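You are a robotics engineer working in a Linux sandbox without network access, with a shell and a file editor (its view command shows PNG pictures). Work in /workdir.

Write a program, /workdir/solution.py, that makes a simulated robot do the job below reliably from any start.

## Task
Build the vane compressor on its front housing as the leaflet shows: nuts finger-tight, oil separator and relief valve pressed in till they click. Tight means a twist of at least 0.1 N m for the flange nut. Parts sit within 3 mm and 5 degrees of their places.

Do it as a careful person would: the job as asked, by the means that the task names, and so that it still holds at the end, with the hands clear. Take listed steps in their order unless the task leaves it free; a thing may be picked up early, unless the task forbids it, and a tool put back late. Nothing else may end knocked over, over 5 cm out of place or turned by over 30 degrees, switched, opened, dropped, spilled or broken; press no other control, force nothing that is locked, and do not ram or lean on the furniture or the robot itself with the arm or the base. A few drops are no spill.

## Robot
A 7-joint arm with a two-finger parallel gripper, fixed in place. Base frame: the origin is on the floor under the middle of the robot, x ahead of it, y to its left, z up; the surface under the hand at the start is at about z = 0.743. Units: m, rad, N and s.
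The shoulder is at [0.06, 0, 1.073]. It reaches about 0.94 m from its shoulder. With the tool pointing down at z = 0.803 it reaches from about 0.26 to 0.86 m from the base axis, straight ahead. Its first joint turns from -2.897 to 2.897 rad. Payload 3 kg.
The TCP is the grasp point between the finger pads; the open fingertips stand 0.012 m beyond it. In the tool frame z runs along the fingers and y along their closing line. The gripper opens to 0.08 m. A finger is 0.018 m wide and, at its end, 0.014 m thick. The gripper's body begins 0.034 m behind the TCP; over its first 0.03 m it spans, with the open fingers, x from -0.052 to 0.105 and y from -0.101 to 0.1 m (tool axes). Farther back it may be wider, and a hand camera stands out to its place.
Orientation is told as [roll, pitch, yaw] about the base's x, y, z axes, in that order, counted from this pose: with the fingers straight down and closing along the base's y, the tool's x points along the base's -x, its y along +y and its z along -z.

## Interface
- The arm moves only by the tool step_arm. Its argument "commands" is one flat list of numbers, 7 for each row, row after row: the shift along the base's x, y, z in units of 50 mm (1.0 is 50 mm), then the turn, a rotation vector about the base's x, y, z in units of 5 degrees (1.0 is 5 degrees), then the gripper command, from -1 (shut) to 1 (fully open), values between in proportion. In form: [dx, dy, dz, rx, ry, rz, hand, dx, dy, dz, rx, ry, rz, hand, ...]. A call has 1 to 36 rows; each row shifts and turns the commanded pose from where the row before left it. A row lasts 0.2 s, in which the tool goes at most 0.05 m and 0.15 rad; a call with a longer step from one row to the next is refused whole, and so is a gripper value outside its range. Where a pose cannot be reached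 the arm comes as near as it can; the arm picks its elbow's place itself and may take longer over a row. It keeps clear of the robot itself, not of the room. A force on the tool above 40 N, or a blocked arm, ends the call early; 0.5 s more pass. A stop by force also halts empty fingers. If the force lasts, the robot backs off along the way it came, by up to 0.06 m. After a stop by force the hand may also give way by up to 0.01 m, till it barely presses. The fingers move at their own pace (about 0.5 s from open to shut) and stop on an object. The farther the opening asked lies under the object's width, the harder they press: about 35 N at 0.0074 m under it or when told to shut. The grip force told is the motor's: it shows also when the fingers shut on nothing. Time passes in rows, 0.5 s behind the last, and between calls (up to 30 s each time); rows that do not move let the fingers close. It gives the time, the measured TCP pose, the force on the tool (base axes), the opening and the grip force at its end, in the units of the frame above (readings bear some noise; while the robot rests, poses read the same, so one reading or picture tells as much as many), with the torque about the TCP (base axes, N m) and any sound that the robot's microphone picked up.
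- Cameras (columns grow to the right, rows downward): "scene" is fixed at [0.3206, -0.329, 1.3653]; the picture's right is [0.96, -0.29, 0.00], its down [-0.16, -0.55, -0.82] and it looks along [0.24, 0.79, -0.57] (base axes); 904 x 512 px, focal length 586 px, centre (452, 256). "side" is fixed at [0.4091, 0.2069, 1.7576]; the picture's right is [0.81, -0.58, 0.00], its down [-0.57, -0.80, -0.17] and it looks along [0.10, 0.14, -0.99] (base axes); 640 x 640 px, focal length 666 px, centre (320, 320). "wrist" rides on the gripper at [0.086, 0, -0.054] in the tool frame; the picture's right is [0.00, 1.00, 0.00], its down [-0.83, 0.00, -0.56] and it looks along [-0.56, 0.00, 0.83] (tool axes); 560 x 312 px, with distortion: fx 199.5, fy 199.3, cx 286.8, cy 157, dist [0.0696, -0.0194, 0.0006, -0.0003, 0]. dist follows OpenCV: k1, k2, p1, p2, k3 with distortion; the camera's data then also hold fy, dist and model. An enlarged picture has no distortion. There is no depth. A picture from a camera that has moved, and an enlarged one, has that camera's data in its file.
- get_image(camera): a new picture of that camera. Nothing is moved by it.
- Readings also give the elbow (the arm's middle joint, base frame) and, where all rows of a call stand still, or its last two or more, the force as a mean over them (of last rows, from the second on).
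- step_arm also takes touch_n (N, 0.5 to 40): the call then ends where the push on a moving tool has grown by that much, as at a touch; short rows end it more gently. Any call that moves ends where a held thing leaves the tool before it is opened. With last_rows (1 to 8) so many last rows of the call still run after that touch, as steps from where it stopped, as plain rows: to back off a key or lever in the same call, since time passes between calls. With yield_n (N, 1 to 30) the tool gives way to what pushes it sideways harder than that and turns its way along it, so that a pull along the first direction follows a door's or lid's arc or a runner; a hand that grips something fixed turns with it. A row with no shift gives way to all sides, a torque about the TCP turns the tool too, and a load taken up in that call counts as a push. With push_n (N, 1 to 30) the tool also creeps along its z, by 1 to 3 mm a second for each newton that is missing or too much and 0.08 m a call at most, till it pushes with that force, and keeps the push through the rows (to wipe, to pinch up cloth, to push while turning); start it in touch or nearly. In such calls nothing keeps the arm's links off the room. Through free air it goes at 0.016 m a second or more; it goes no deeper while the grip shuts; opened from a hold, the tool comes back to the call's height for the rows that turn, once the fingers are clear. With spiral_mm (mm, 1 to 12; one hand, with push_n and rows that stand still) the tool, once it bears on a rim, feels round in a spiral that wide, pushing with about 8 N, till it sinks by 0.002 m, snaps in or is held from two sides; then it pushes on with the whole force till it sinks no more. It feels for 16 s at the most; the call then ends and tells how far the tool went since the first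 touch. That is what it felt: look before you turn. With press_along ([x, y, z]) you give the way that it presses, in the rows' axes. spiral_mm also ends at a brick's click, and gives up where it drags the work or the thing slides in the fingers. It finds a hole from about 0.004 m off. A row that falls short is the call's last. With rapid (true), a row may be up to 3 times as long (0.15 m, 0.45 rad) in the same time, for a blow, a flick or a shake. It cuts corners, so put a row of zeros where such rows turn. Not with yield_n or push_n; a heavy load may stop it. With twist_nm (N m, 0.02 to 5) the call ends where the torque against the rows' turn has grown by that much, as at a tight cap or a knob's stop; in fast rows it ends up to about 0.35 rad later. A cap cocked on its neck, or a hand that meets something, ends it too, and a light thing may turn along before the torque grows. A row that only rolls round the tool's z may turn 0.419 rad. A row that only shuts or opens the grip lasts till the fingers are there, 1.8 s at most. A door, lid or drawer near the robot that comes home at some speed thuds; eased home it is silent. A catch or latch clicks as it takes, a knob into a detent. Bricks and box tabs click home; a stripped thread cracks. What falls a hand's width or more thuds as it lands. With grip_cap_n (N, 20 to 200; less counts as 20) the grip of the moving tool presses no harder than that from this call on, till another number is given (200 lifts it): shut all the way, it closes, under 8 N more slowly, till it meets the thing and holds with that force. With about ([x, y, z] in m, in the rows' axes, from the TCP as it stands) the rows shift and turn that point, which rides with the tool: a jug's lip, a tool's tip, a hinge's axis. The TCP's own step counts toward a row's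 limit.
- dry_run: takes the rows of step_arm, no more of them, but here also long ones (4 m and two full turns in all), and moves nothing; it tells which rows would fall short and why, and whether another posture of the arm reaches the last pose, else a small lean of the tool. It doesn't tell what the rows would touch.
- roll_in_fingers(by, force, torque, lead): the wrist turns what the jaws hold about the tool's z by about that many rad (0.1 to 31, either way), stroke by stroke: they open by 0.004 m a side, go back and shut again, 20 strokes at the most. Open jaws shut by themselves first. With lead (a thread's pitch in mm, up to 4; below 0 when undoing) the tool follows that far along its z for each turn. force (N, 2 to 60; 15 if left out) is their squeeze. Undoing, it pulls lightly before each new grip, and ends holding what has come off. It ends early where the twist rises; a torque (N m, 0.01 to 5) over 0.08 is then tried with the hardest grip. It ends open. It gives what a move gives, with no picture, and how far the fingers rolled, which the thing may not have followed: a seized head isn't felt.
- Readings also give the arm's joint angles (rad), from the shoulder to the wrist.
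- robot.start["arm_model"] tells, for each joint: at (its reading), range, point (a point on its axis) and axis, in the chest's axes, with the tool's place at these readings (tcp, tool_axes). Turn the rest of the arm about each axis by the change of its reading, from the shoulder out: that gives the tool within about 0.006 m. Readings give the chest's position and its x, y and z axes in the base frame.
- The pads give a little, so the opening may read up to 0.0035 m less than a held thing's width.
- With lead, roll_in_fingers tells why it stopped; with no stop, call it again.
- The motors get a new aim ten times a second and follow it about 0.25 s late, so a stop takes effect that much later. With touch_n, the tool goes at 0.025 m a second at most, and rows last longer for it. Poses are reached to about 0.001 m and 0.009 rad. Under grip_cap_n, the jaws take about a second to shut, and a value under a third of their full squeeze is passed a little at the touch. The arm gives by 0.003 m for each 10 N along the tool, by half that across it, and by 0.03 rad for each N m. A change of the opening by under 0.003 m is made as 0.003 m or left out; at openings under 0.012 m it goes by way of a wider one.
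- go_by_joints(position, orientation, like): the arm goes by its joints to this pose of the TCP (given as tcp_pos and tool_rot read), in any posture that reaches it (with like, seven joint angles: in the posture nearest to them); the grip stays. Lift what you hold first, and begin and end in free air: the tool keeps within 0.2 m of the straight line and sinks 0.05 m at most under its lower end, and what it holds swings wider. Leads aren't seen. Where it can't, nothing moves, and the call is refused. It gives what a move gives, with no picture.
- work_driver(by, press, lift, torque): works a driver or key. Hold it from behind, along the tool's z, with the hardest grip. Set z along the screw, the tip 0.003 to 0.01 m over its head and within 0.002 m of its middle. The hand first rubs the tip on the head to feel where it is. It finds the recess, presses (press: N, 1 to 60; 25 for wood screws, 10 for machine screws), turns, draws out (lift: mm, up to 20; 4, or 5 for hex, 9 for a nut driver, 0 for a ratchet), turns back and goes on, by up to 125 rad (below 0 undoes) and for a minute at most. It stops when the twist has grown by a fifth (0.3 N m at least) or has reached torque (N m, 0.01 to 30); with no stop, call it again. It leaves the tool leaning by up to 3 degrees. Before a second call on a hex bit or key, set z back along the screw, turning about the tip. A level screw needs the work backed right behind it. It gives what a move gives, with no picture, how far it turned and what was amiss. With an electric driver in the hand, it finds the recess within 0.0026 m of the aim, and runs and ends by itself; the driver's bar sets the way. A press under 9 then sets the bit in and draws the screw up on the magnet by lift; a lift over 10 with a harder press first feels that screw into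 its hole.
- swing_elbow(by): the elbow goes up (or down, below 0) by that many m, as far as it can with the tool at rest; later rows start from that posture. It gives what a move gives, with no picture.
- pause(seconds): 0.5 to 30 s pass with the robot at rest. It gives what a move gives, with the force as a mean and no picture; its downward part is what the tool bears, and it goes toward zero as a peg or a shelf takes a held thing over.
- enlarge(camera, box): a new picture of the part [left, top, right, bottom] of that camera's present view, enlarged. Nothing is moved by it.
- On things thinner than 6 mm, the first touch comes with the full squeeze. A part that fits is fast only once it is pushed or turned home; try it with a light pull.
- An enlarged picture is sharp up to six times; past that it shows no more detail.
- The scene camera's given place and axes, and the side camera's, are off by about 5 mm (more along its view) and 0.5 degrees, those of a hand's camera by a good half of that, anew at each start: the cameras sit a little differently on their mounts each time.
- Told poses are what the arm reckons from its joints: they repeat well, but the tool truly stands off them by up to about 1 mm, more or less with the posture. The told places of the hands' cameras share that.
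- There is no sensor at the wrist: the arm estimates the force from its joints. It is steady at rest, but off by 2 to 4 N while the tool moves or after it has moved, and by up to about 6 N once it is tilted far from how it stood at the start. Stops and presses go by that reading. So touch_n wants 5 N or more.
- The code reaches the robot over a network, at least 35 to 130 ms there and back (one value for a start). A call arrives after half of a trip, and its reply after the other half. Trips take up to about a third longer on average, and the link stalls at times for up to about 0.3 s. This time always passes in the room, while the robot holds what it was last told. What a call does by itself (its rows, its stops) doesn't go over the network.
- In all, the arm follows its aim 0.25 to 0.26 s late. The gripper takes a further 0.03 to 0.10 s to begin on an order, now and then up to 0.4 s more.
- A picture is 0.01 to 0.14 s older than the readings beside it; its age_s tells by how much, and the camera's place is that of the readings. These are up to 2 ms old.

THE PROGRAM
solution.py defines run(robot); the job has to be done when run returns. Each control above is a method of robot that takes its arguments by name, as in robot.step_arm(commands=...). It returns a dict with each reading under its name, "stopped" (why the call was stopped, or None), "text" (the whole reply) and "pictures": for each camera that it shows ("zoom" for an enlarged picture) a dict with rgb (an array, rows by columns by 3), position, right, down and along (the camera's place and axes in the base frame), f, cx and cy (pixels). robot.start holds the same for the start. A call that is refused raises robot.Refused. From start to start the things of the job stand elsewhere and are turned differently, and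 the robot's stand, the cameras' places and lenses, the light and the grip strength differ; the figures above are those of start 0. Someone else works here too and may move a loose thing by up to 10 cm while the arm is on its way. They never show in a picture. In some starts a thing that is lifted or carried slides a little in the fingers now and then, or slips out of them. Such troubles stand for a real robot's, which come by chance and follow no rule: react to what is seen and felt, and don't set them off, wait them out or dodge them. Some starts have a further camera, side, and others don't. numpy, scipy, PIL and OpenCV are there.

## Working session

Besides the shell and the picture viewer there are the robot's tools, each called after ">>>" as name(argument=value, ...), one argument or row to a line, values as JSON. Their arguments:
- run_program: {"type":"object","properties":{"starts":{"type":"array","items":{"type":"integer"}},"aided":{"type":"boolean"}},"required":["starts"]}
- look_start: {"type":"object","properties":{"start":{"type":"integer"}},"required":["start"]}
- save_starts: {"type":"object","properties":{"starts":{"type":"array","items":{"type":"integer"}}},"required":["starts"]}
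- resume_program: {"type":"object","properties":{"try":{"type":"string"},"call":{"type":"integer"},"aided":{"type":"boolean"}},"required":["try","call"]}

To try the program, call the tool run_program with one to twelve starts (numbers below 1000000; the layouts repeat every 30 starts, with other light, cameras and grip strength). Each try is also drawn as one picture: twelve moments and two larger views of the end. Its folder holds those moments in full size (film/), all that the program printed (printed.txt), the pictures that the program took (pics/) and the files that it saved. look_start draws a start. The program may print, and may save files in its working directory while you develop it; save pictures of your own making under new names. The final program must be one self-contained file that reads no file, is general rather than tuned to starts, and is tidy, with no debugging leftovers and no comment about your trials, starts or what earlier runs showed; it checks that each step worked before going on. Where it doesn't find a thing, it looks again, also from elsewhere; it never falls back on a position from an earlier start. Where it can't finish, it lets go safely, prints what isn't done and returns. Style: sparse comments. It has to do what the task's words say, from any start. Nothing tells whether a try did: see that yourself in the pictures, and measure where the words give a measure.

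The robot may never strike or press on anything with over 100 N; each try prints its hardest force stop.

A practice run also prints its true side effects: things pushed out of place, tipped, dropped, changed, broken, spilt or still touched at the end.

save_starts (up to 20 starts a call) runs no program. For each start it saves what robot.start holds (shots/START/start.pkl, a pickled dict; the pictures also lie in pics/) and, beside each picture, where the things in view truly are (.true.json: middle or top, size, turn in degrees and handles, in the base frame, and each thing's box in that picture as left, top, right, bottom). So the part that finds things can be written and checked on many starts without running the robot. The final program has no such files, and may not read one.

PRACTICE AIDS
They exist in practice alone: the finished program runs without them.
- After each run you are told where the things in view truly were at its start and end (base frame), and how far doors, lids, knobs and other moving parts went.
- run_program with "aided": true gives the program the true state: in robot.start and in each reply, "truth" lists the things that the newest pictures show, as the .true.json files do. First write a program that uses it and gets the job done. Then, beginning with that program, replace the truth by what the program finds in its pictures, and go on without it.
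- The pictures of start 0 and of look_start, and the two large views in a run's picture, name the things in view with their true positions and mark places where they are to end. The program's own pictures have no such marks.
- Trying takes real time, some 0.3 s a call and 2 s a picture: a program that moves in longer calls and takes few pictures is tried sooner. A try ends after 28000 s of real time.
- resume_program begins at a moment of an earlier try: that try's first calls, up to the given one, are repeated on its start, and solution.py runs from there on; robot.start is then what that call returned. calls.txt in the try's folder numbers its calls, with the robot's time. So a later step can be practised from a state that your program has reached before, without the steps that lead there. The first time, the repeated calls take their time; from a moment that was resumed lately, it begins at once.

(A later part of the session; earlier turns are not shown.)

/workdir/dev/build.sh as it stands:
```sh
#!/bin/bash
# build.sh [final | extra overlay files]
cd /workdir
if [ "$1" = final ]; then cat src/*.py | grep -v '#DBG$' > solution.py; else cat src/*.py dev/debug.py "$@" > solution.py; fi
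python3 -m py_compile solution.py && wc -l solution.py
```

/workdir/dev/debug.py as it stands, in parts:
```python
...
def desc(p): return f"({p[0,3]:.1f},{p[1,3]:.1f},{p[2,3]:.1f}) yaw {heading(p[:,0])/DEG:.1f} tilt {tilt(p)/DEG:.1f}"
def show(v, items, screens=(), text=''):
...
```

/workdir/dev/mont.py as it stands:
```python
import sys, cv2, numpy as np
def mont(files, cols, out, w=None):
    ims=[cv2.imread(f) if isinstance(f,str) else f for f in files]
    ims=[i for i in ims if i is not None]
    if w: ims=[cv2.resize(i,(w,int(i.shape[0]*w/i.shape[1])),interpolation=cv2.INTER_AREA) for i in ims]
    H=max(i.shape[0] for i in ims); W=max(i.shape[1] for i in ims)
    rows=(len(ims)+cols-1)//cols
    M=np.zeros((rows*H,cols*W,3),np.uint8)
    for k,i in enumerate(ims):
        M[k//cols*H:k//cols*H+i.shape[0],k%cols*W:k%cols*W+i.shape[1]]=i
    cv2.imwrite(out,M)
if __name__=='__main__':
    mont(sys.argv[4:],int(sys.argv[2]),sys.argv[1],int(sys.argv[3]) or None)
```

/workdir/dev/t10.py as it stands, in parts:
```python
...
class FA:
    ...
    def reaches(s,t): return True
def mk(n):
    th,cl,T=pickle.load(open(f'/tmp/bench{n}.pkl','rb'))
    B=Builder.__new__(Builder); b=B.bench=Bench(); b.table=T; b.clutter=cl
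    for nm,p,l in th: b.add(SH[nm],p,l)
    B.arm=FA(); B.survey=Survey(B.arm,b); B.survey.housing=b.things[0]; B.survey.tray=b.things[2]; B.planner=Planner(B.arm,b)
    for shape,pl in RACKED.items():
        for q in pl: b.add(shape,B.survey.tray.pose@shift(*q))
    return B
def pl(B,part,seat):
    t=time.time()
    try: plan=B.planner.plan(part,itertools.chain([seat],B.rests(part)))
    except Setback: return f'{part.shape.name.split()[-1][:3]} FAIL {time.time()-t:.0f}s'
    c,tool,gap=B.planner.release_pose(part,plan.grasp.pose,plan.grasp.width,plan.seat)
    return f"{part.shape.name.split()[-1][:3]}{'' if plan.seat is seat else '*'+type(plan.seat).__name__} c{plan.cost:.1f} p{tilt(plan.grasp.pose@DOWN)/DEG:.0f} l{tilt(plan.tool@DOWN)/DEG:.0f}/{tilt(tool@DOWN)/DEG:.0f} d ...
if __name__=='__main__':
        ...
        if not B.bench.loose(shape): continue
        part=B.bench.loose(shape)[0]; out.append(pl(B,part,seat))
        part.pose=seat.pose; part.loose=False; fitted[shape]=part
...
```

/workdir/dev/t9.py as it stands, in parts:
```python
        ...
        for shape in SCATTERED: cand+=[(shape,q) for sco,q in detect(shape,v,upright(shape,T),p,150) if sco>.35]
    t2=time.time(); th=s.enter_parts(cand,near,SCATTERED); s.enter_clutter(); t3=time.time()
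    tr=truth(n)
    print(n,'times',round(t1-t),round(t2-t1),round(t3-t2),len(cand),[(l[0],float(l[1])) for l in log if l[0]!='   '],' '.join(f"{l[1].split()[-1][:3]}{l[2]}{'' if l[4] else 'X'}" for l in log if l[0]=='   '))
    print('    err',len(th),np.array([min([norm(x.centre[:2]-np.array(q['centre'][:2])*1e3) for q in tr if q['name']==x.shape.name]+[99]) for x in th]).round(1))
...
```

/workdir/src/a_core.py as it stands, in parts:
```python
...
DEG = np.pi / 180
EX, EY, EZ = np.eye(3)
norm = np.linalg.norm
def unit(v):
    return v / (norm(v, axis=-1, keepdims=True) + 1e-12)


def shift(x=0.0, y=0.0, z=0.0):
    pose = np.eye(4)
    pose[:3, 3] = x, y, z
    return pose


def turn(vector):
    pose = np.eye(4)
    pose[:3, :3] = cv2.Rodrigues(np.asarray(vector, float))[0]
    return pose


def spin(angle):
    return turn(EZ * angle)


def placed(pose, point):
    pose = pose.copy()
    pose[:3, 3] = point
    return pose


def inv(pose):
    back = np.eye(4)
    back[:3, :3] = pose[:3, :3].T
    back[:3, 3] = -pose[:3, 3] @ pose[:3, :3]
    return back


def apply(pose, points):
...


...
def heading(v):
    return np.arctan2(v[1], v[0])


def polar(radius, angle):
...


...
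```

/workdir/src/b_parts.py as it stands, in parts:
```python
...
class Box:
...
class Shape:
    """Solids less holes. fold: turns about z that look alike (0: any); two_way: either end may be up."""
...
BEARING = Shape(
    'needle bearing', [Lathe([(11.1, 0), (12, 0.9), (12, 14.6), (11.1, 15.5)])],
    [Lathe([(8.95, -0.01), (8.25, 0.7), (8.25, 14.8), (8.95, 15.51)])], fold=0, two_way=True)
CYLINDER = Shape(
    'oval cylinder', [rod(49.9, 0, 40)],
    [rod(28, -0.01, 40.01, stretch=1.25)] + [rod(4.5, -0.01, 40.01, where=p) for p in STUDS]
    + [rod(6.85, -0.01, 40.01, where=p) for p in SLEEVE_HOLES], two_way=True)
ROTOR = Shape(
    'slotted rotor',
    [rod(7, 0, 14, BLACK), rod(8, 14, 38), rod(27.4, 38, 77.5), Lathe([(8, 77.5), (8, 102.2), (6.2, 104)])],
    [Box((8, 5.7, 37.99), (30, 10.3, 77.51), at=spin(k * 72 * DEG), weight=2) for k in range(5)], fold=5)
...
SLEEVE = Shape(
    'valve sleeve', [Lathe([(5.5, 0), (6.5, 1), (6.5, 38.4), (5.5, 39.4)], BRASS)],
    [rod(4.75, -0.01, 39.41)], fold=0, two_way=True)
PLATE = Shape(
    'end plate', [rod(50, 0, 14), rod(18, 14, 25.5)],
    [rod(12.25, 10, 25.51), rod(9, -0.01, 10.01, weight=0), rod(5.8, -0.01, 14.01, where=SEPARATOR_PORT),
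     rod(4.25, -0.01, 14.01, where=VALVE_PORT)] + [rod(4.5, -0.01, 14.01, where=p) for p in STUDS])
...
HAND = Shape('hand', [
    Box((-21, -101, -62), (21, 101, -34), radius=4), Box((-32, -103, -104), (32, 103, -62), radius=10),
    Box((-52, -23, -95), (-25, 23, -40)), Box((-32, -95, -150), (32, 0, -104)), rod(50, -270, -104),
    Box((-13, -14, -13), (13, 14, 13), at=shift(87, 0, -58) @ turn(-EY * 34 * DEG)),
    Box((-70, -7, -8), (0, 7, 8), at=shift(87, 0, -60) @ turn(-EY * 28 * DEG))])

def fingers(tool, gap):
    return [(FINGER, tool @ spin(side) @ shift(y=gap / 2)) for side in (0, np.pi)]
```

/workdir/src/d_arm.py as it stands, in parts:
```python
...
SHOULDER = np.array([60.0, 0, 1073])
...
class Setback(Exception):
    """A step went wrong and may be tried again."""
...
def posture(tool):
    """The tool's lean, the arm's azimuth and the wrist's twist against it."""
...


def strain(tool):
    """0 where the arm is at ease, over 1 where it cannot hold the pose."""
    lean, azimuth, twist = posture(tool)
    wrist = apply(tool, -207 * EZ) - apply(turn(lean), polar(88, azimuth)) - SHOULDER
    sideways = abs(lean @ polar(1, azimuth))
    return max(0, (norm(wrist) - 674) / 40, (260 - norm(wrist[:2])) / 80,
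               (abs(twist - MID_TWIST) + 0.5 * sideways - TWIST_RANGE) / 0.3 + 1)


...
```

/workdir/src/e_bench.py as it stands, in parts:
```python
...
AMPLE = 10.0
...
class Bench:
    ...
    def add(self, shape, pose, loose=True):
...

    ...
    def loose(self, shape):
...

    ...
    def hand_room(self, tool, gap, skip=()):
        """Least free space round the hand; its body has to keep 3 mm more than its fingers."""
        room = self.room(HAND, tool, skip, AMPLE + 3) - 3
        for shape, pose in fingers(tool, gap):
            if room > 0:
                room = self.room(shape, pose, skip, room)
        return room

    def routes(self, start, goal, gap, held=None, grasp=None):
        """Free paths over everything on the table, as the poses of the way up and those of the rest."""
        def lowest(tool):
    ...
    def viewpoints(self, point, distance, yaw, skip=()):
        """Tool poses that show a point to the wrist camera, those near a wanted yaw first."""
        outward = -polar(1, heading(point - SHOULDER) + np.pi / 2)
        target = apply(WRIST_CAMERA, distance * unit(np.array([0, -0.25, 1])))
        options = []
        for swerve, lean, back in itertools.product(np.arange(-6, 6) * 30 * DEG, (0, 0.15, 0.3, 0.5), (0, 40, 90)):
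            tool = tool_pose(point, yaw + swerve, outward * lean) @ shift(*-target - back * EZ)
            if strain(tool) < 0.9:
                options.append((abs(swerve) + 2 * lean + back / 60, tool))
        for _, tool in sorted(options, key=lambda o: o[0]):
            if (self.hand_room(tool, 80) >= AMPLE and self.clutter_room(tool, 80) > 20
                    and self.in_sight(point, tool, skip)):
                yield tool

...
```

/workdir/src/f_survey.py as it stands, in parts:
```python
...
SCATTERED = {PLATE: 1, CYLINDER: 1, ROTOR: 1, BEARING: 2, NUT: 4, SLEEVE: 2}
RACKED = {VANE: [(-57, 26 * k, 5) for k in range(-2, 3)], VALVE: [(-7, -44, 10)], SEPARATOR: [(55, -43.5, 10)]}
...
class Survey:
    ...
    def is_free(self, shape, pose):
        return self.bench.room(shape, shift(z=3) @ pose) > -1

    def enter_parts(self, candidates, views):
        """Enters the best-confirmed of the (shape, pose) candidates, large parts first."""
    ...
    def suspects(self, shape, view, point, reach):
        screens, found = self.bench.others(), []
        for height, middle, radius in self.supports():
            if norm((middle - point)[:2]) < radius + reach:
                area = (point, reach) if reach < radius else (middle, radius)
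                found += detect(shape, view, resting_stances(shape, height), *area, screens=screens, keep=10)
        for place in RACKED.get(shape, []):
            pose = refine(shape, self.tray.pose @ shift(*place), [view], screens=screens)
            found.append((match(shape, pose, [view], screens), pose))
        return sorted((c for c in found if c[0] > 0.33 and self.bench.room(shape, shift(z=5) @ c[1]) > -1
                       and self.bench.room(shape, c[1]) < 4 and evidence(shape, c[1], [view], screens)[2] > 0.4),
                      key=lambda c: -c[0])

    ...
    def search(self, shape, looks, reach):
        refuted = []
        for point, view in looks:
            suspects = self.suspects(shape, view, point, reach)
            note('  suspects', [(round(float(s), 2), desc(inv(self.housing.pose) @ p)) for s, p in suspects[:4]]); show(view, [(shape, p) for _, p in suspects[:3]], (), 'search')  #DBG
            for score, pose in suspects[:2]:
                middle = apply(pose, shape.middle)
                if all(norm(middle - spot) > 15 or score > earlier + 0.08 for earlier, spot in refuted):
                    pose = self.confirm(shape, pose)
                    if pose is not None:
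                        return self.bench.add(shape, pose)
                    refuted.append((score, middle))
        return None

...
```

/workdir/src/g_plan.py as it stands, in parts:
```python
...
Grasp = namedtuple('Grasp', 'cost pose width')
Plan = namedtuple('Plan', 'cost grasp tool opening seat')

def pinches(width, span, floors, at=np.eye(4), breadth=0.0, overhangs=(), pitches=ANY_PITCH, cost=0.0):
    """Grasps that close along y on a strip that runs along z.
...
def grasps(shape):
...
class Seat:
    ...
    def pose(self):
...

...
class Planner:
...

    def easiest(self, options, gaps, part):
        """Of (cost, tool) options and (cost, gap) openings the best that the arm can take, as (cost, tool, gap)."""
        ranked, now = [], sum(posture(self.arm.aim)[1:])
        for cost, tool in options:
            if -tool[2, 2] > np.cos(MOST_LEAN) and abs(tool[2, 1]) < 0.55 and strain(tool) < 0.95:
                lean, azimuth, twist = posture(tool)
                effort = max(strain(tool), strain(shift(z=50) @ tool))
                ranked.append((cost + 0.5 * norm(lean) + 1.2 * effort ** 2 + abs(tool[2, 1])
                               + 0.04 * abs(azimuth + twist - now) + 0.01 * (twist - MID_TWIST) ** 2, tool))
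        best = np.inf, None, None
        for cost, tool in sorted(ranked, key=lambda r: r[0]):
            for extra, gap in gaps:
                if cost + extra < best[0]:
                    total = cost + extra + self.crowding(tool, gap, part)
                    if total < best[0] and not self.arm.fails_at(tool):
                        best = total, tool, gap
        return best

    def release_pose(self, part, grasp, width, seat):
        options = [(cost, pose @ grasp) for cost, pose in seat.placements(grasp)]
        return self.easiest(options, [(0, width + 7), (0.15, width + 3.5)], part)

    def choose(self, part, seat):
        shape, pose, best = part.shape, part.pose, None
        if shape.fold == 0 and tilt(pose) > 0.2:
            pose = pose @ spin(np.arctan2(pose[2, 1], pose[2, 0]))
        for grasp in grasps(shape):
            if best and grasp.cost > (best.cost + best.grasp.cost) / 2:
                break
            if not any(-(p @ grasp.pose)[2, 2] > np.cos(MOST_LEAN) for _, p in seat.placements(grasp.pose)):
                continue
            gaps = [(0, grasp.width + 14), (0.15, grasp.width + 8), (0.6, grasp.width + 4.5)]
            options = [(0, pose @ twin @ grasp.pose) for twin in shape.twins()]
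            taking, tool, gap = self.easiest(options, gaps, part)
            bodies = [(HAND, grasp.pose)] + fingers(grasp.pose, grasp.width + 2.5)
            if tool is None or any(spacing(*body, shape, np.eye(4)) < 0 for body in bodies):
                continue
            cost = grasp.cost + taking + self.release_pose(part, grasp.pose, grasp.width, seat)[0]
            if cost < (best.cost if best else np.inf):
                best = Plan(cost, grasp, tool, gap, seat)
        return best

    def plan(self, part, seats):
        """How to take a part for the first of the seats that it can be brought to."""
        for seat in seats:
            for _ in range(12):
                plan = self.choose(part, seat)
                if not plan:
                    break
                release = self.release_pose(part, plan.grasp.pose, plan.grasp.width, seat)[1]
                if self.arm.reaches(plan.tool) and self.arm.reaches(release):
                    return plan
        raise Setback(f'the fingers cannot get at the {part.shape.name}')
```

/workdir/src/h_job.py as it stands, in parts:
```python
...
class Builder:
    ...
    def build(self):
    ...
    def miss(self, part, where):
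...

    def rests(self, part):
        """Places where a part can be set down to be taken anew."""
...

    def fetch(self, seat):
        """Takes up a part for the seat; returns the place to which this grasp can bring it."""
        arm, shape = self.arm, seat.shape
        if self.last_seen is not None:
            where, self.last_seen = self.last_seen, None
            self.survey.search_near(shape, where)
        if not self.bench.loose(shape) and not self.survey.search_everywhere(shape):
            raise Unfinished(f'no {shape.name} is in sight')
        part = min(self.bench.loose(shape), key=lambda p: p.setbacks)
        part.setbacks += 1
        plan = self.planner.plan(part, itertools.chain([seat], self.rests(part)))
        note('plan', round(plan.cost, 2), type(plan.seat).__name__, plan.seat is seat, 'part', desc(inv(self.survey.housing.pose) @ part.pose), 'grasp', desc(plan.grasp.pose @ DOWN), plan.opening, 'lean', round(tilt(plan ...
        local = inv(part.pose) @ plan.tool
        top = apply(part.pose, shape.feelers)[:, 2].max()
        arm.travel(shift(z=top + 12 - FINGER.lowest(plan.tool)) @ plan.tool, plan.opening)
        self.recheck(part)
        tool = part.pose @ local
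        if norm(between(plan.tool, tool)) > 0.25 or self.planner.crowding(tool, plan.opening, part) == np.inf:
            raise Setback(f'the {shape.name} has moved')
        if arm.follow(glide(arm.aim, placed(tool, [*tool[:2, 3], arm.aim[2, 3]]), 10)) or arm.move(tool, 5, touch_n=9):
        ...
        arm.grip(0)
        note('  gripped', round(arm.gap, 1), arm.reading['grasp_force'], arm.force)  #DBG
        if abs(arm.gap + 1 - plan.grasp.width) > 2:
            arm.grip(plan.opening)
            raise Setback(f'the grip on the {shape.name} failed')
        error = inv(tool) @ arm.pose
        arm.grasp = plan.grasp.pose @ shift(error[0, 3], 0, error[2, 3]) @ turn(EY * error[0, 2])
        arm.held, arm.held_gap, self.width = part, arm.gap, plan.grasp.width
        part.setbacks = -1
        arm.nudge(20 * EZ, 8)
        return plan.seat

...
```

View /tmp/m.png

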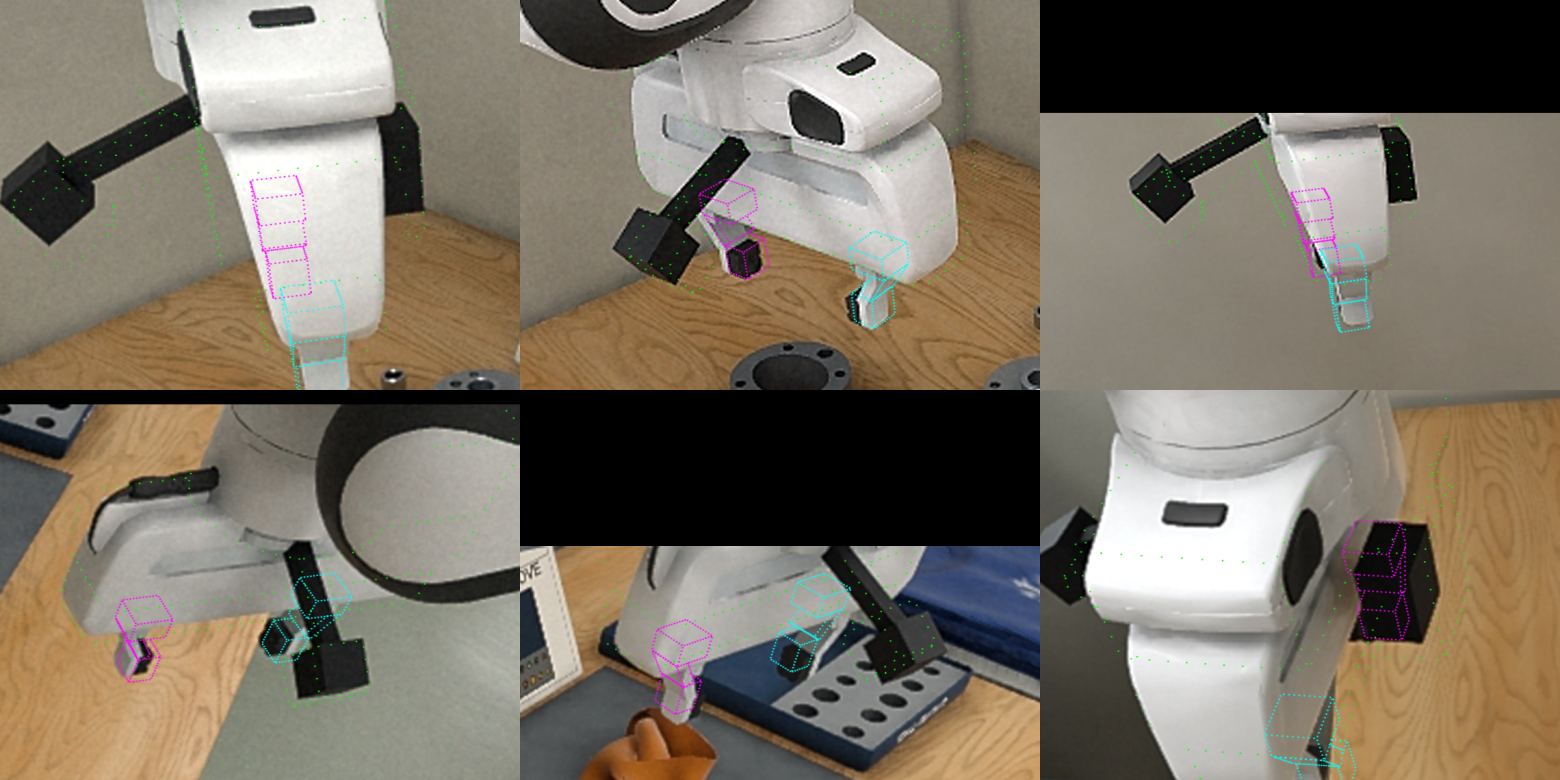

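```bash
cd /workdir && python3 - <<'E'
p='src/b_parts.py'; s=open(p).read()
s=s.replace("Box((-21, -101, -62), (21, 101, -34), radius=4), Box((-32, -103, -104), (32, 103, -62), radius=10),","Box((-19.5, -101, -62), (19.5, 101, -34), radius=4), Box((-29, -103, -104), (29, 103, -54), radius=10),")
s=s.replace("Box((-52, -23, -95), (-25, 23, -40))","Box((-52, -21, -100), (-25, 21, -52))")
open(p,'w').write(s)
p='src/g_plan.py'; s=open(p).read()
s=s.replace("def easiest(self, options, gaps, part):","def easiest(self, options, gaps, part, budget=np.inf):")
s=s.replace('''        best = np.inf, None, None
        for cost, tool in sorted(ranked, key=lambda r: r[0]):
            for extra, gap in gaps:
''','''        best = budget, None, None
        for cost, tool in sorted(ranked, key=lambda r: r[0]):
            if cost > best[0] - 0.05 or self.bench.room(HAND, tool, [part]) < 1:
                continue
            for extra, gap in gaps:
''')
s=s.replace("def release_pose(self, part, grasp, width, seat):","def release_pose(self, part, grasp, width, seat, budget=np.inf):")
s=s.replace("(0.15, width + 3.5)], part)","(0.15, width + 3.5)], part, budget)")
s=s.replace('''            taking, tool, gap = self.easiest(options, gaps, part)
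''','''            budget = (best.cost if best else np.inf) - grasp.cost
            taking, tool, gap = self.easiest(options, gaps, part, budget)
''')
s=s.replace('''            cost = grasp.cost + taking + self.release_pose(part, grasp.pose, grasp.width, seat)[0]
            if cost < (best.cost if best else np.inf):
                best = Plan(cost, grasp, tool, gap, seat)
        return best
''','''            giving, release, _ = self.release_pose(part, grasp.pose, grasp.width, seat, budget - taking)
            if release is not None:
                best = Plan(grasp.cost + taking + giving, part, grasp, tool, gap, seat, release)
        return best
''')
s=s.replace("'cost grasp tool opening seat'","'cost part grasp tool opening seat release'")
i=s.index("    def plan(self, part, seats):")
s=s[:i]+'''    def plan(self, part, seat):
        """How to take a part so that it can be brought to the seat; None if there is no way."""
        for _ in range(15):
            plan = self.choose(part, seat)
            if not plan or self.arm.reaches(plan.tool) and self.arm.reaches(plan.release):
                return plan
        return None
'''
open(p,'w').write(s)
p='src/e_bench.py'; s=open(p).read()
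s=s.replace('''        """Least free space round the hand; its body has to keep 3 mm more than its fingers."""
        room = self.room(HAND, tool, skip, AMPLE + 3) - 3
''','''        """Least free space round the hand; its body has to keep more than its fingers."""
        room = self.room(HAND, tool, skip, 1.5 * AMPLE) / 1.5
''')
open(p,'w').write(s)
p='src/h_job.py'; s=open(p).read()
s=s.replace('''        part = min(self.bench.loose(shape), key=lambda p: p.setbacks)
        part.setbacks += 1
        plan = self.planner.plan(part, itertools.chain([seat], self.rests(part)))
''','''        plan = self.choose_plan(seat)
        part = plan.part
        part.setbacks += 1
''')
s=s.replace("        part.setbacks = -1\n","")
s=s.replace('''    def fetch(self, seat):''','''    def choose_plan(self, seat):
        """The easiest way to fill a seat: straight from where a part lies, else by way of a rest."""
        parts = sorted(self.bench.loose(seat.shape), key=lambda p: p.setbacks)
        ways = itertools.chain(((0, part, seat) for part in parts),
                               ((3, part, rest) for part in parts for rest in self.rests(part)))
        cheapest, best = np.inf, None
        for detour, part, place in ways:
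            extra = detour + part.setbacks
            plan = self.planner.plan(part, place) if extra + 1.7 < cheapest else None
            if plan and plan.cost + extra < cheapest:
                cheapest, best = plan.cost + extra, plan
        if not best:
            self.miss(parts[0], parts[0].centre)
            raise Setback(f'the fingers cannot get at the {seat.shape.name}')
        return best

    def fetch(self, seat):''')
open(p,'w').write(s)

p='dev/t10.py'; s=open(p).read()
s=s.replace("try: plan=B.planner.plan(part,itertools.chain([seat],B.rests(part)))\n    except Setback: return f'{part.shape.name.split()[-1][:3]} FAIL {time.time()-t:.0f}s'","try: plan=B.choose_plan(seat); part=plan.part\n    except Setback: return part,f'{part.shape.name.split()[-1][:3]} FAIL {time.time()-t:.0f}s'")
s=s.replace('    return f"{part','    return part,f"{part').replace("part=B.bench.loose(shape)[0]; out.append(pl(B,part,seat))","part,o=pl(B,B.bench.loose(shape)[0],seat); out.append(o)")
s=s.replace("    for shape,pl in RACKED.items():\n        for q in pl: b.add(shape,B.survey.tray.pose@shift(*q))\n","")
open(p,'w').write(s)
p='dev/t9.py'; s=open(p).read()
s=s.replace("th=s.enter_parts(cand,near,SCATTERED);","s.enter_parts(cand,near); th=[x for x in b.things if x.shape in SCATTERED];").replace("float(l[1])","l[1]")
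open(p,'w').write(s)
E
cd dev; (python3 t9.py /tmp/a.png 0 1 2 3 5 > /tmp/a.txt 2>&1 && python3 t10.py 0 1 2 3 5 >> /tmp/a.txt 2>&1 & python3 t9.py /tmp/b.png 8 9 10 11 12 > /tmp/b.txt 2>&1 && python3 t10.py 8 9 10 11 12 >> /tmp/b.txt 2>&1; wait); cat /tmp/a.txt /tmp/b.txt | sed -E 's/[a-z]{3} c[01]\.[0-9] p0 l0\/0 d[0-9]+ [0-3]s( \| )?//g'; python3 mont.py /tmp/m.png 2 700 ../shots/4/pics/*scene.png ../shots/6/pics/*scene.png ../shots/13/pics/*scene.png ../shots/14/pics/*scene.png
```

```text
0 times 6 41 3 56 [('leaflet', [0.53, 0.14, 0.17]), ('tray', [0.69, 0.52, 0.14])] cyl0.81 pla0.8 rot0.7 bea0.66 nut0.65 nut0.64 sle0.64 nut0.64 bea0.61 sle0.6 sle0.59X nut0.59 nut0.42X bea0.33X sle0.33X bea0.32X nut0.32X nut0.31X
    err 11 [0.3 0.7 0.5 1.3 0.6 1.1 1.1 1.  0.9 0.1 0.6]
1 times 5 28 4 52 [('leaflet', [0.55, 0.15, 0.19]), ('tray', [0.67, 0.51, 0.23])] cyl0.81 pla0.79 rot0.65 bea0.65 nut0.63 bea0.63 nut0.62 nut0.61 sle0.6 sle0.59 nut0.59 sle0.59X sle0.59X sle0.37X sle0.35X nut0.35X nut0.33X
    err 11 [0.6 0.3 0.6 0.3 0.2 0.6 0.8 0.4 1.2 0.3 0.5]
2 times 5 39 4 50 [('leaflet', [0.56, 0.19, 0.19]), ('tray', [0.72, 0.54, 0.19])] cyl0.78 pla0.7 rot0.63 bea0.6 bea0.57 sle0.55 nut0.55 sle0.55 sle0.55X nut0.54 sle0.54X nut0.53 sle0.52X sle0.5X nut0.49
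    err 11 [0.9 0.4 0.4 0.6 0.7 0.7 0.3 0.7 0.5 0.3 0.7]
3 times 6 47 4 52 [('leaflet', [0.54, 0.15, 0.29]), ('tray', [0.74, 0.57, 0.12])] cyl0.81 pla0.78 rot0.69 nut0.63 sle0.61 bea0.61 bea0.6 nut0.59 nut0.58 nut0.58 sle0.55 sle0.55X sle0.4X bea0.32X
    err 11 [0.3 1.  0.1 1.1 0.7 0.8 0.8 1.  0.6 0.3 0.4]
5 times 4 28 2 43 [('leaflet', [0.5, 0.16, 0.21]), ('tray', [0.46, 0.34, 0.16])] cyl0.77 pla0.72 rot0.62 nut0.6 bea0.59 nut0.57 bea0.57 sle0.55 sle0.53 nut0.52 sle0.51X nut0.49 sle0.32X
    err 11 [1.1 1.2 2.  1.1 2.  1.8 2.2 0.5 0.5 1.3 1.1]
0 van c1.6 p0 l0/0 d25 8s | van c1.5 p0 l0/0 d25 6s | van c0.9 p0 l0/0 d25 6s | van c2.4 p0 l0/0 d25 5s | van*Seat c0.8 p0 l0/0 d11 4s | sle c1.1 p10 l10/10 d22 5s | sle c0.9 p0 l0/0 d22 7s | 
1 
2 bea c2.0 p10 l10/10 d2 3s | van c1.7 p0 l0/0 d25 13s | van c1.9 p0 l0/0 d25 10s | van c1.7 p0 l0/0 d25 6s | van c2.1 p10 l10/10 d25 6s | van c2.0 p20 l20/20 d7 2s | sle c1.2 p20 l20/20 d22 17s | sle c1.2 p20 l20/20 d22 15s | bea c2.7 p45 l45/45 d4 1s | 
3 bea c2.0 p0 l0/0 d4 4s | rot c0.6 p10 l10/10 d40 0s | sle c1.2 p10 l10/10 d22 5s | sle c1.9 p30 l30/30 d22 17s | pla c1.3 p20 l20/20 d26 0s | bea c1.6 p20 l20/20 d4 2s | sep c0.6 p10 l10/10 d8 2s
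5 sle c1.2 p20 l20/20 d22 2s | sle c1.2 p20 l20/20 d22 3s | bea FAIL 1s | nut*Spot c1.0 p10 l10/10 d0 1s | 
8 times 6 46 4 56 [('leaflet', [0.54, 0.13, 0.15]), ('tray', [0.52, 0.4, 0.3])] cyl0.76 pla0.7 rot0.6 bea0.57 nut0.56 sle0.53 bea0.5 sle0.49 sle0.49X nut0.49 nut0.49 nut0.46 sle0.35X
    err 11 [0.9 0.8 1.5 1.  1.  1.2 1.  1.7 0.5 0.6 0.7]
9 times 5 37 3 40 [('leaflet', [0.47, 0.11, 0.13]), ('tray', [0.67, 0.51, 0.25])] cyl0.77 pla0.74 rot0.68 nut0.6 bea0.59 nut0.55 bea0.55 nut0.55 nut0.54 sle0.5 sle0.49 sle0.44X sle0.34X nut0.3X
    err 11 [0.8 1.3 0.2 1.2 1.1 1.  1.4 0.5 1.1 1.2 1.2]
10 times 5 30 3 46 [('leaflet', [0.55, 0.16, 0.31]), ('tray', [0.71, 0.52, 0.23])] cyl0.79 pla0.75 rot0.72 sle0.65 sle0.62 nut0.59 nut0.59 nut0.58 sle0.58X sle0.57X sle0.57X sle0.57X bea0.57 nut0.56 bea0.54 sle0.34X
    err 11 [0.5 0.4 0.4 0.3 0.3 0.3 0.8 0.2 0.7 0.7 0.1]
11 times 4 32 4 48 [('leaflet', [0.45, 0.13, 0.07]), ('tray', [0.54, 0.41, 0.35])] cyl0.84 pla0.79 rot0.68 bea0.63 sle0.61 nut0.61 nut0.6 nut0.59 sle0.57 sle0.57X bea0.56 nut0.53 sle0.35X
    err 11 [1.4 1.1 0.9 1.1 1.6 2.  2.1 0.8 1.9 0.4 0.6]
12 times 4 27 4 54 [('leaflet', [0.55, 0.14, 0.15]), ('tray', [0.7, 0.52, 0.35])] cyl0.79 pla0.79 rot0.69 nut0.62 nut0.62 nut0.61 sle0.6 sle0.6 sle0.6X bea0.59 sle0.59X sle0.59X bea0.58 nut0.54 sle0.37X
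    err 11 [0.6 0.1 0.6 0.7 0.3 0.3 0.4 0.4 0.7 0.4 0.6]
8 rot c0.9 p20 l20/20 d40 0s | sle c1.4 p30 l30/30 d22 14s | 
9 pla*Spot c2.8 p45 l45/45 d0 0s | bea FAIL 1s | nut*Spot c0.8 p10 l10/10 d0 1s | 
10 van c1.5 p0 l0/0 d25 7s | van c1.5 p0 l0/0 d25 6s | van c1.2 p0 l0/0 d25 5s | van c1.9 p0 l0/0 d25 5s | van c2.2 p20 l20/20 d7 3s | 
11 bea c1.2 p0 l0/0 d4 5s | rot c0.6 p10 l10/10 d40 0s | sle c2.0 p30 l30/30 d22 9s | bea c1.4 p20 l20/20 d4 3s | 
12 van c2.6 p0 l0/0 d25 2s | pla c2.0 p30 l30/30 d26 0s | bea FAIL 1s | val c0.7 p10 l10/10 d8 0s | sep c1.4 p30 l30/30 d8 2s
```

View /tmp/m.png

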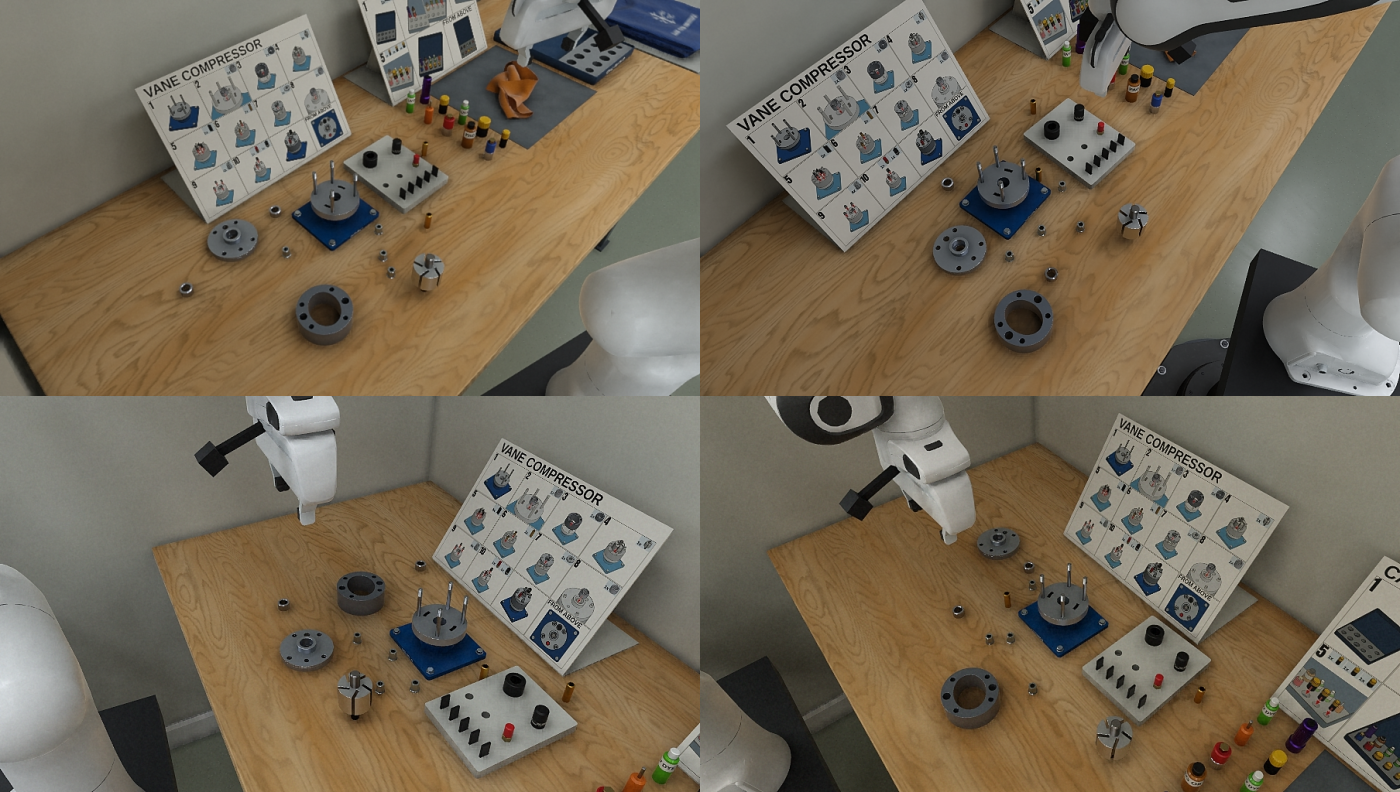

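```bash
cd /workdir/dev && cat > t12.py <<'E'
from t10 import *
for n in (5,9,12):
    B=mk(n); b=B.bench; H=B.survey.housing.pose
    part=max(b.loose(BEARING),key=lambda t:apply(inv(H),t.centre)[1])
    print(n,desc(inv(H)@part.pose),'leaflet',desc(inv(H)@b.things[1].pose),'shoulder',apply(inv(H),SHOULDER),norm(part.centre-SHOULDER))
    for stage in (0,1):
        if stage:
            b.loose(CYLINDER)[0].pose=H; b.loose(PLATE)[0].pose=H@shift(z=40); b.loose(ROTOR)[0].pose=H@shift(z=-38)
            for t in b.loose(SLEEVE): b.things.remove(t)
        res=[]
        for g in pinches(24,(1,14.6),(4.5,8),pitches=(0,10,20,30,40)):
            for a in range(0,360,5):
                tool=placed(H,part.pose[:3,3])@spin(a*DEG)@g.pose
                if strain(tool)<1.3: res.append((round(float(b.room(HAND,tool,[part],30)),1),a,round(float(np.arcsin(g.pose[0,2])/DEG)),round(float(g.pose[2,3])),round(float(strain(tool)),2)))
        print('  ',sorted(res)[::-1][:8])
E
python3 t12.py
```

```text
5 (-39.5,130.0,-62.0) yaw -47.5 tilt 0.0 leaflet (-0.1,179.4,-62.0) yaw 0.5 tilt 0.0 shoulder [ 102.95 -713.73  276.14] 917.2531639735603
   [(9.2, 255, -20, 23, 1.21), (8.3, 255, -20, 19, 1.22), (7.0, 260, -20, 23, 1.16), (6.0, 260, -20, 19, 1.18), (5.8, 250, -20, 19, 1.28), (5.6, 295, -20, 23, 1.13), (5.2, 265, -20, 23, 1.12), (4.5, 295, -20, 19, 1.14)]
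   [(4.3, 255, -20, 23, 1.21), (4.1, 255, -20, 19, 1.22), (3.2, 260, -20, 23, 1.16), (2.5, 260, -20, 19, 1.18), (1.3, 265, -20, 23, 1.12), (0.5, 265, -20, 19, 1.14), (-0.0, 75, 20, 19, 1.22), (-0.6, 270, -20, 23, 1.09)]
9 (-48.3,97.7,-62.0) yaw -13.2 tilt 0.0 leaflet (87.2,155.9,-62.0) yaw 5.3 tilt 0.0 shoulder [  73.8  -734.82  274.43] 903.3719241059505
   [(-4.3, 160, 40, 23, 1.19), (-4.3, 155, 40, 23, 0.99), (-4.3, 150, 40, 23, 0.81), (-4.3, 145, 40, 23, 0.64), (-4.3, 140, 40, 23, 0.5), (-4.3, 135, 40, 23, 0.37), (-4.3, 130, 40, 23, 0.26), (-4.3, 125, 40, 23, 0.17)]
   [(-4.3, 160, 40, 23, 1.19), (-4.3, 155, 40, 23, 0.99), (-4.3, 150, 40, 23, 0.81), (-4.3, 145, 40, 23, 0.64), (-4.3, 140, 40, 23, 0.5), (-4.3, 135, 40, 23, 0.37), (-4.3, 130, 40, 23, 0.26), (-4.3, 125, 40, 23, 0.17)]
12 (-20.0,101.5,-62.0) yaw 119.9 tilt 0.0 leaflet (-9.1,172.9,-62.0) yaw -0.2 tilt 0.0 shoulder [   8.28 -736.43  278.67] 902.033840761874
   [(-4.3, 155, 40, 23, 1.21), (-4.3, 150, 40, 23, 1.0), (-4.3, 145, 40, 23, 0.81), (-4.3, 140, 40, 23, 0.64), (-4.3, 135, 40, 23, 0.49), (-4.3, 130, 40, 23, 0.36), (-4.3, 125, 40, 23, 0.25), (-4.3, 120, 40, 23, 0.15)]
   [(-4.3, 155, 40, 23, 1.21), (-4.3, 150, 40, 23, 1.0), (-4.3, 145, 40, 23, 0.81), (-4.3, 140, 40, 23, 0.64), (-4.3, 135, 40, 23, 0.49), (-4.3, 130, 40, 23, 0.36), (-4.3, 125, 40, 23, 0.25), (-4.3, 120, 40, 23, 0.15)]
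```

```bash
cd /workdir
python3 - <<'E'
p='src/b_parts.py'; s=open(p).read()
s=s.replace('''

def fingers(tool, gap):''','''FOREARM = Shape('forearm', [Box((-52, -85, -52), (300, 85, 52), radius=48)])


def fingers(tool, gap):''')
open(p,'w').write(s)
p='src/d_arm.py'; s=open(p).read()
s=s.replace('''def strain(tool):''','''def wrist_of(tool, lean, azimuth):
    return apply(tool, -207 * EZ) - apply(turn(lean), polar(88, azimuth))


def forearm(tool):
    wrist = wrist_of(tool, *posture(tool)[:2])
    back = SHOULDER - wrist
    bend = np.arccos(np.clip((back @ back + 393 ** 2 - 327 ** 2) / (2 * 393 * norm(back)), -1, 1))
    return shift(*wrist) @ spin(heading(back)) @ turn(-EY * (np.arcsin(unit(back)[2]) + 0.7 * bend))


def strain(tool):''')
s=s.replace("    wrist = apply(tool, -207 * EZ) - apply(turn(lean), polar(88, azimuth)) - SHOULDER\n","    wrist = wrist_of(tool, lean, azimuth) - SHOULDER\n")
open(p,'w').write(s)
p='src/e_bench.py'; s=open(p).read()
s=s.replace('''                room = self.room(shape, pose, skip, room)
        return room
''','''                room = self.room(shape, pose, skip, room)
        if room > 0 and tool[2, 2] > -0.97:
            room = self.room(FOREARM, forearm(tool), skip, room + 10) - 10
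        return room
''')
open(p,'w').write(s)
p='src/f_survey.py'; s=open(p).read()
s=s.replace('''        return self.bench.room(shape, shift(z=3) @ pose) > -1
''','''        middle = apply(pose, shape.middle)
        return (self.bench.room(shape, shift(z=3) @ pose) > -0.7
                and all(norm(t.centre - middle) > 10 for t in self.bench.things))
''')
s=s.replace("self.bench.room(shape, shift(z=5) @ c[1]) > -1","self.is_free(shape, shift(z=2) @ c[1])")
open(p,'w').write(s)
E
sed -i 's/hand_room(tool, 80) >= AMPLE/hand_room(tool, 80) > 9/' src/*.py; dev/build.sh
cat > dev/show.sh <<'E'
#!/bin/bash
# show.sh DIR PATTERN [cols] [width]
cd /workdir; python3 dev/mont.py /tmp/m.png ${3:-4} ${4:-400} $(find runs/$1* -name 'v*.jpg' | grep -E "$2" | sort)
E
chmod +x dev/show.sh
```

```text
1771 solution.py
```

>>> run_program(
  starts=[1],
  aided=true,
)

```text
start 1: the program ran to its end; ended at 196 s after 133 calls; force stops 1, the hardest at 40 N; side effects: none; picture: runs/015_start1/film.png
truly, at the start (base frame, m): needle bearing middle [0.83, 0.036, 0.757], turned 88.0 degrees; needle bearing middle [0.543, 0.042, 0.757], turned -103.0 degrees; oval cylinder middle [0.603, 0.139, 0.77], turned 85.0 degrees; slotted rotor middle [0.365, -0.196, 0.802], turned 38.0 degrees; vane middle [0.487, -0.318, 0.774], turned -12.0 degrees; vane middle [0.481, -0.343, 0.774], turned -12.0 degrees; vane middle [0.476, -0.369, 0.774], turned -12.0 degrees; vane middle [0.47, -0.394, 0.774], turned -12.0 degrees; vane middle [0.465, -0.419, 0.774], turned -12.0 degrees; valve sleeve middle [0.561, -0.489, 0.769], turned -2.0 degrees; valve sleeve middle [0.588, 0.012, 0.769], turned 16.0 degrees; end plate middle [0.729, -0.027, 0.763], turned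 -106.0 degrees; flange nut middle [0.584, -0.058, 0.759], turned -146.0 degrees; flange nut middle [0.492, -0.098, 0.759], turned -97.0 degrees; flange nut middle [0.471, -0.152, 0.759], turned -126.0 degrees; flange nut middle [0.478, -0.2, 0.759], turned -64.0 degrees
truly, at the end (base frame, m): needle bearing middle [0.61, -0.185, 0.804], turned 91.0 degrees; needle bearing middle [0.543, 0.042, 0.757], turned -103.0 degrees; oval cylinder middle [0.603, 0.139, 0.77], turned 85.0 degrees; slotted rotor middle [0.365, -0.196, 0.802], turned 38.0 degrees; vane middle [0.487, -0.318, 0.774], turned -12.0 degrees; vane middle [0.481, -0.343, 0.774], turned -12.0 degrees; vane middle [0.476, -0.369, 0.774], turned -12.0 degrees; vane middle [0.47, -0.394, 0.774], turned -12.0 degrees; vane middle [0.465, -0.419, 0.774], turned -12.0 degrees; valve sleeve middle [0.561, -0.489, 0.769], turned -2.0 degrees; valve sleeve middle [0.588, 0.012, 0.769], turned 16.0 degrees; end plate middle [0.729, -0.027, 0.763], turned -106.0 degrees; flange nut middle [0.584, -0.058, 0.759], turned -146.0 degrees; flange nut middle [0.492, -0.098, 0.759], turned -97.0 degrees; flange nut middle [0.471, -0.152, 0.759], turned -126.0 degrees; flange nut middle [0.478, -0.2, 0.759], turned -64.0 degrees
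```

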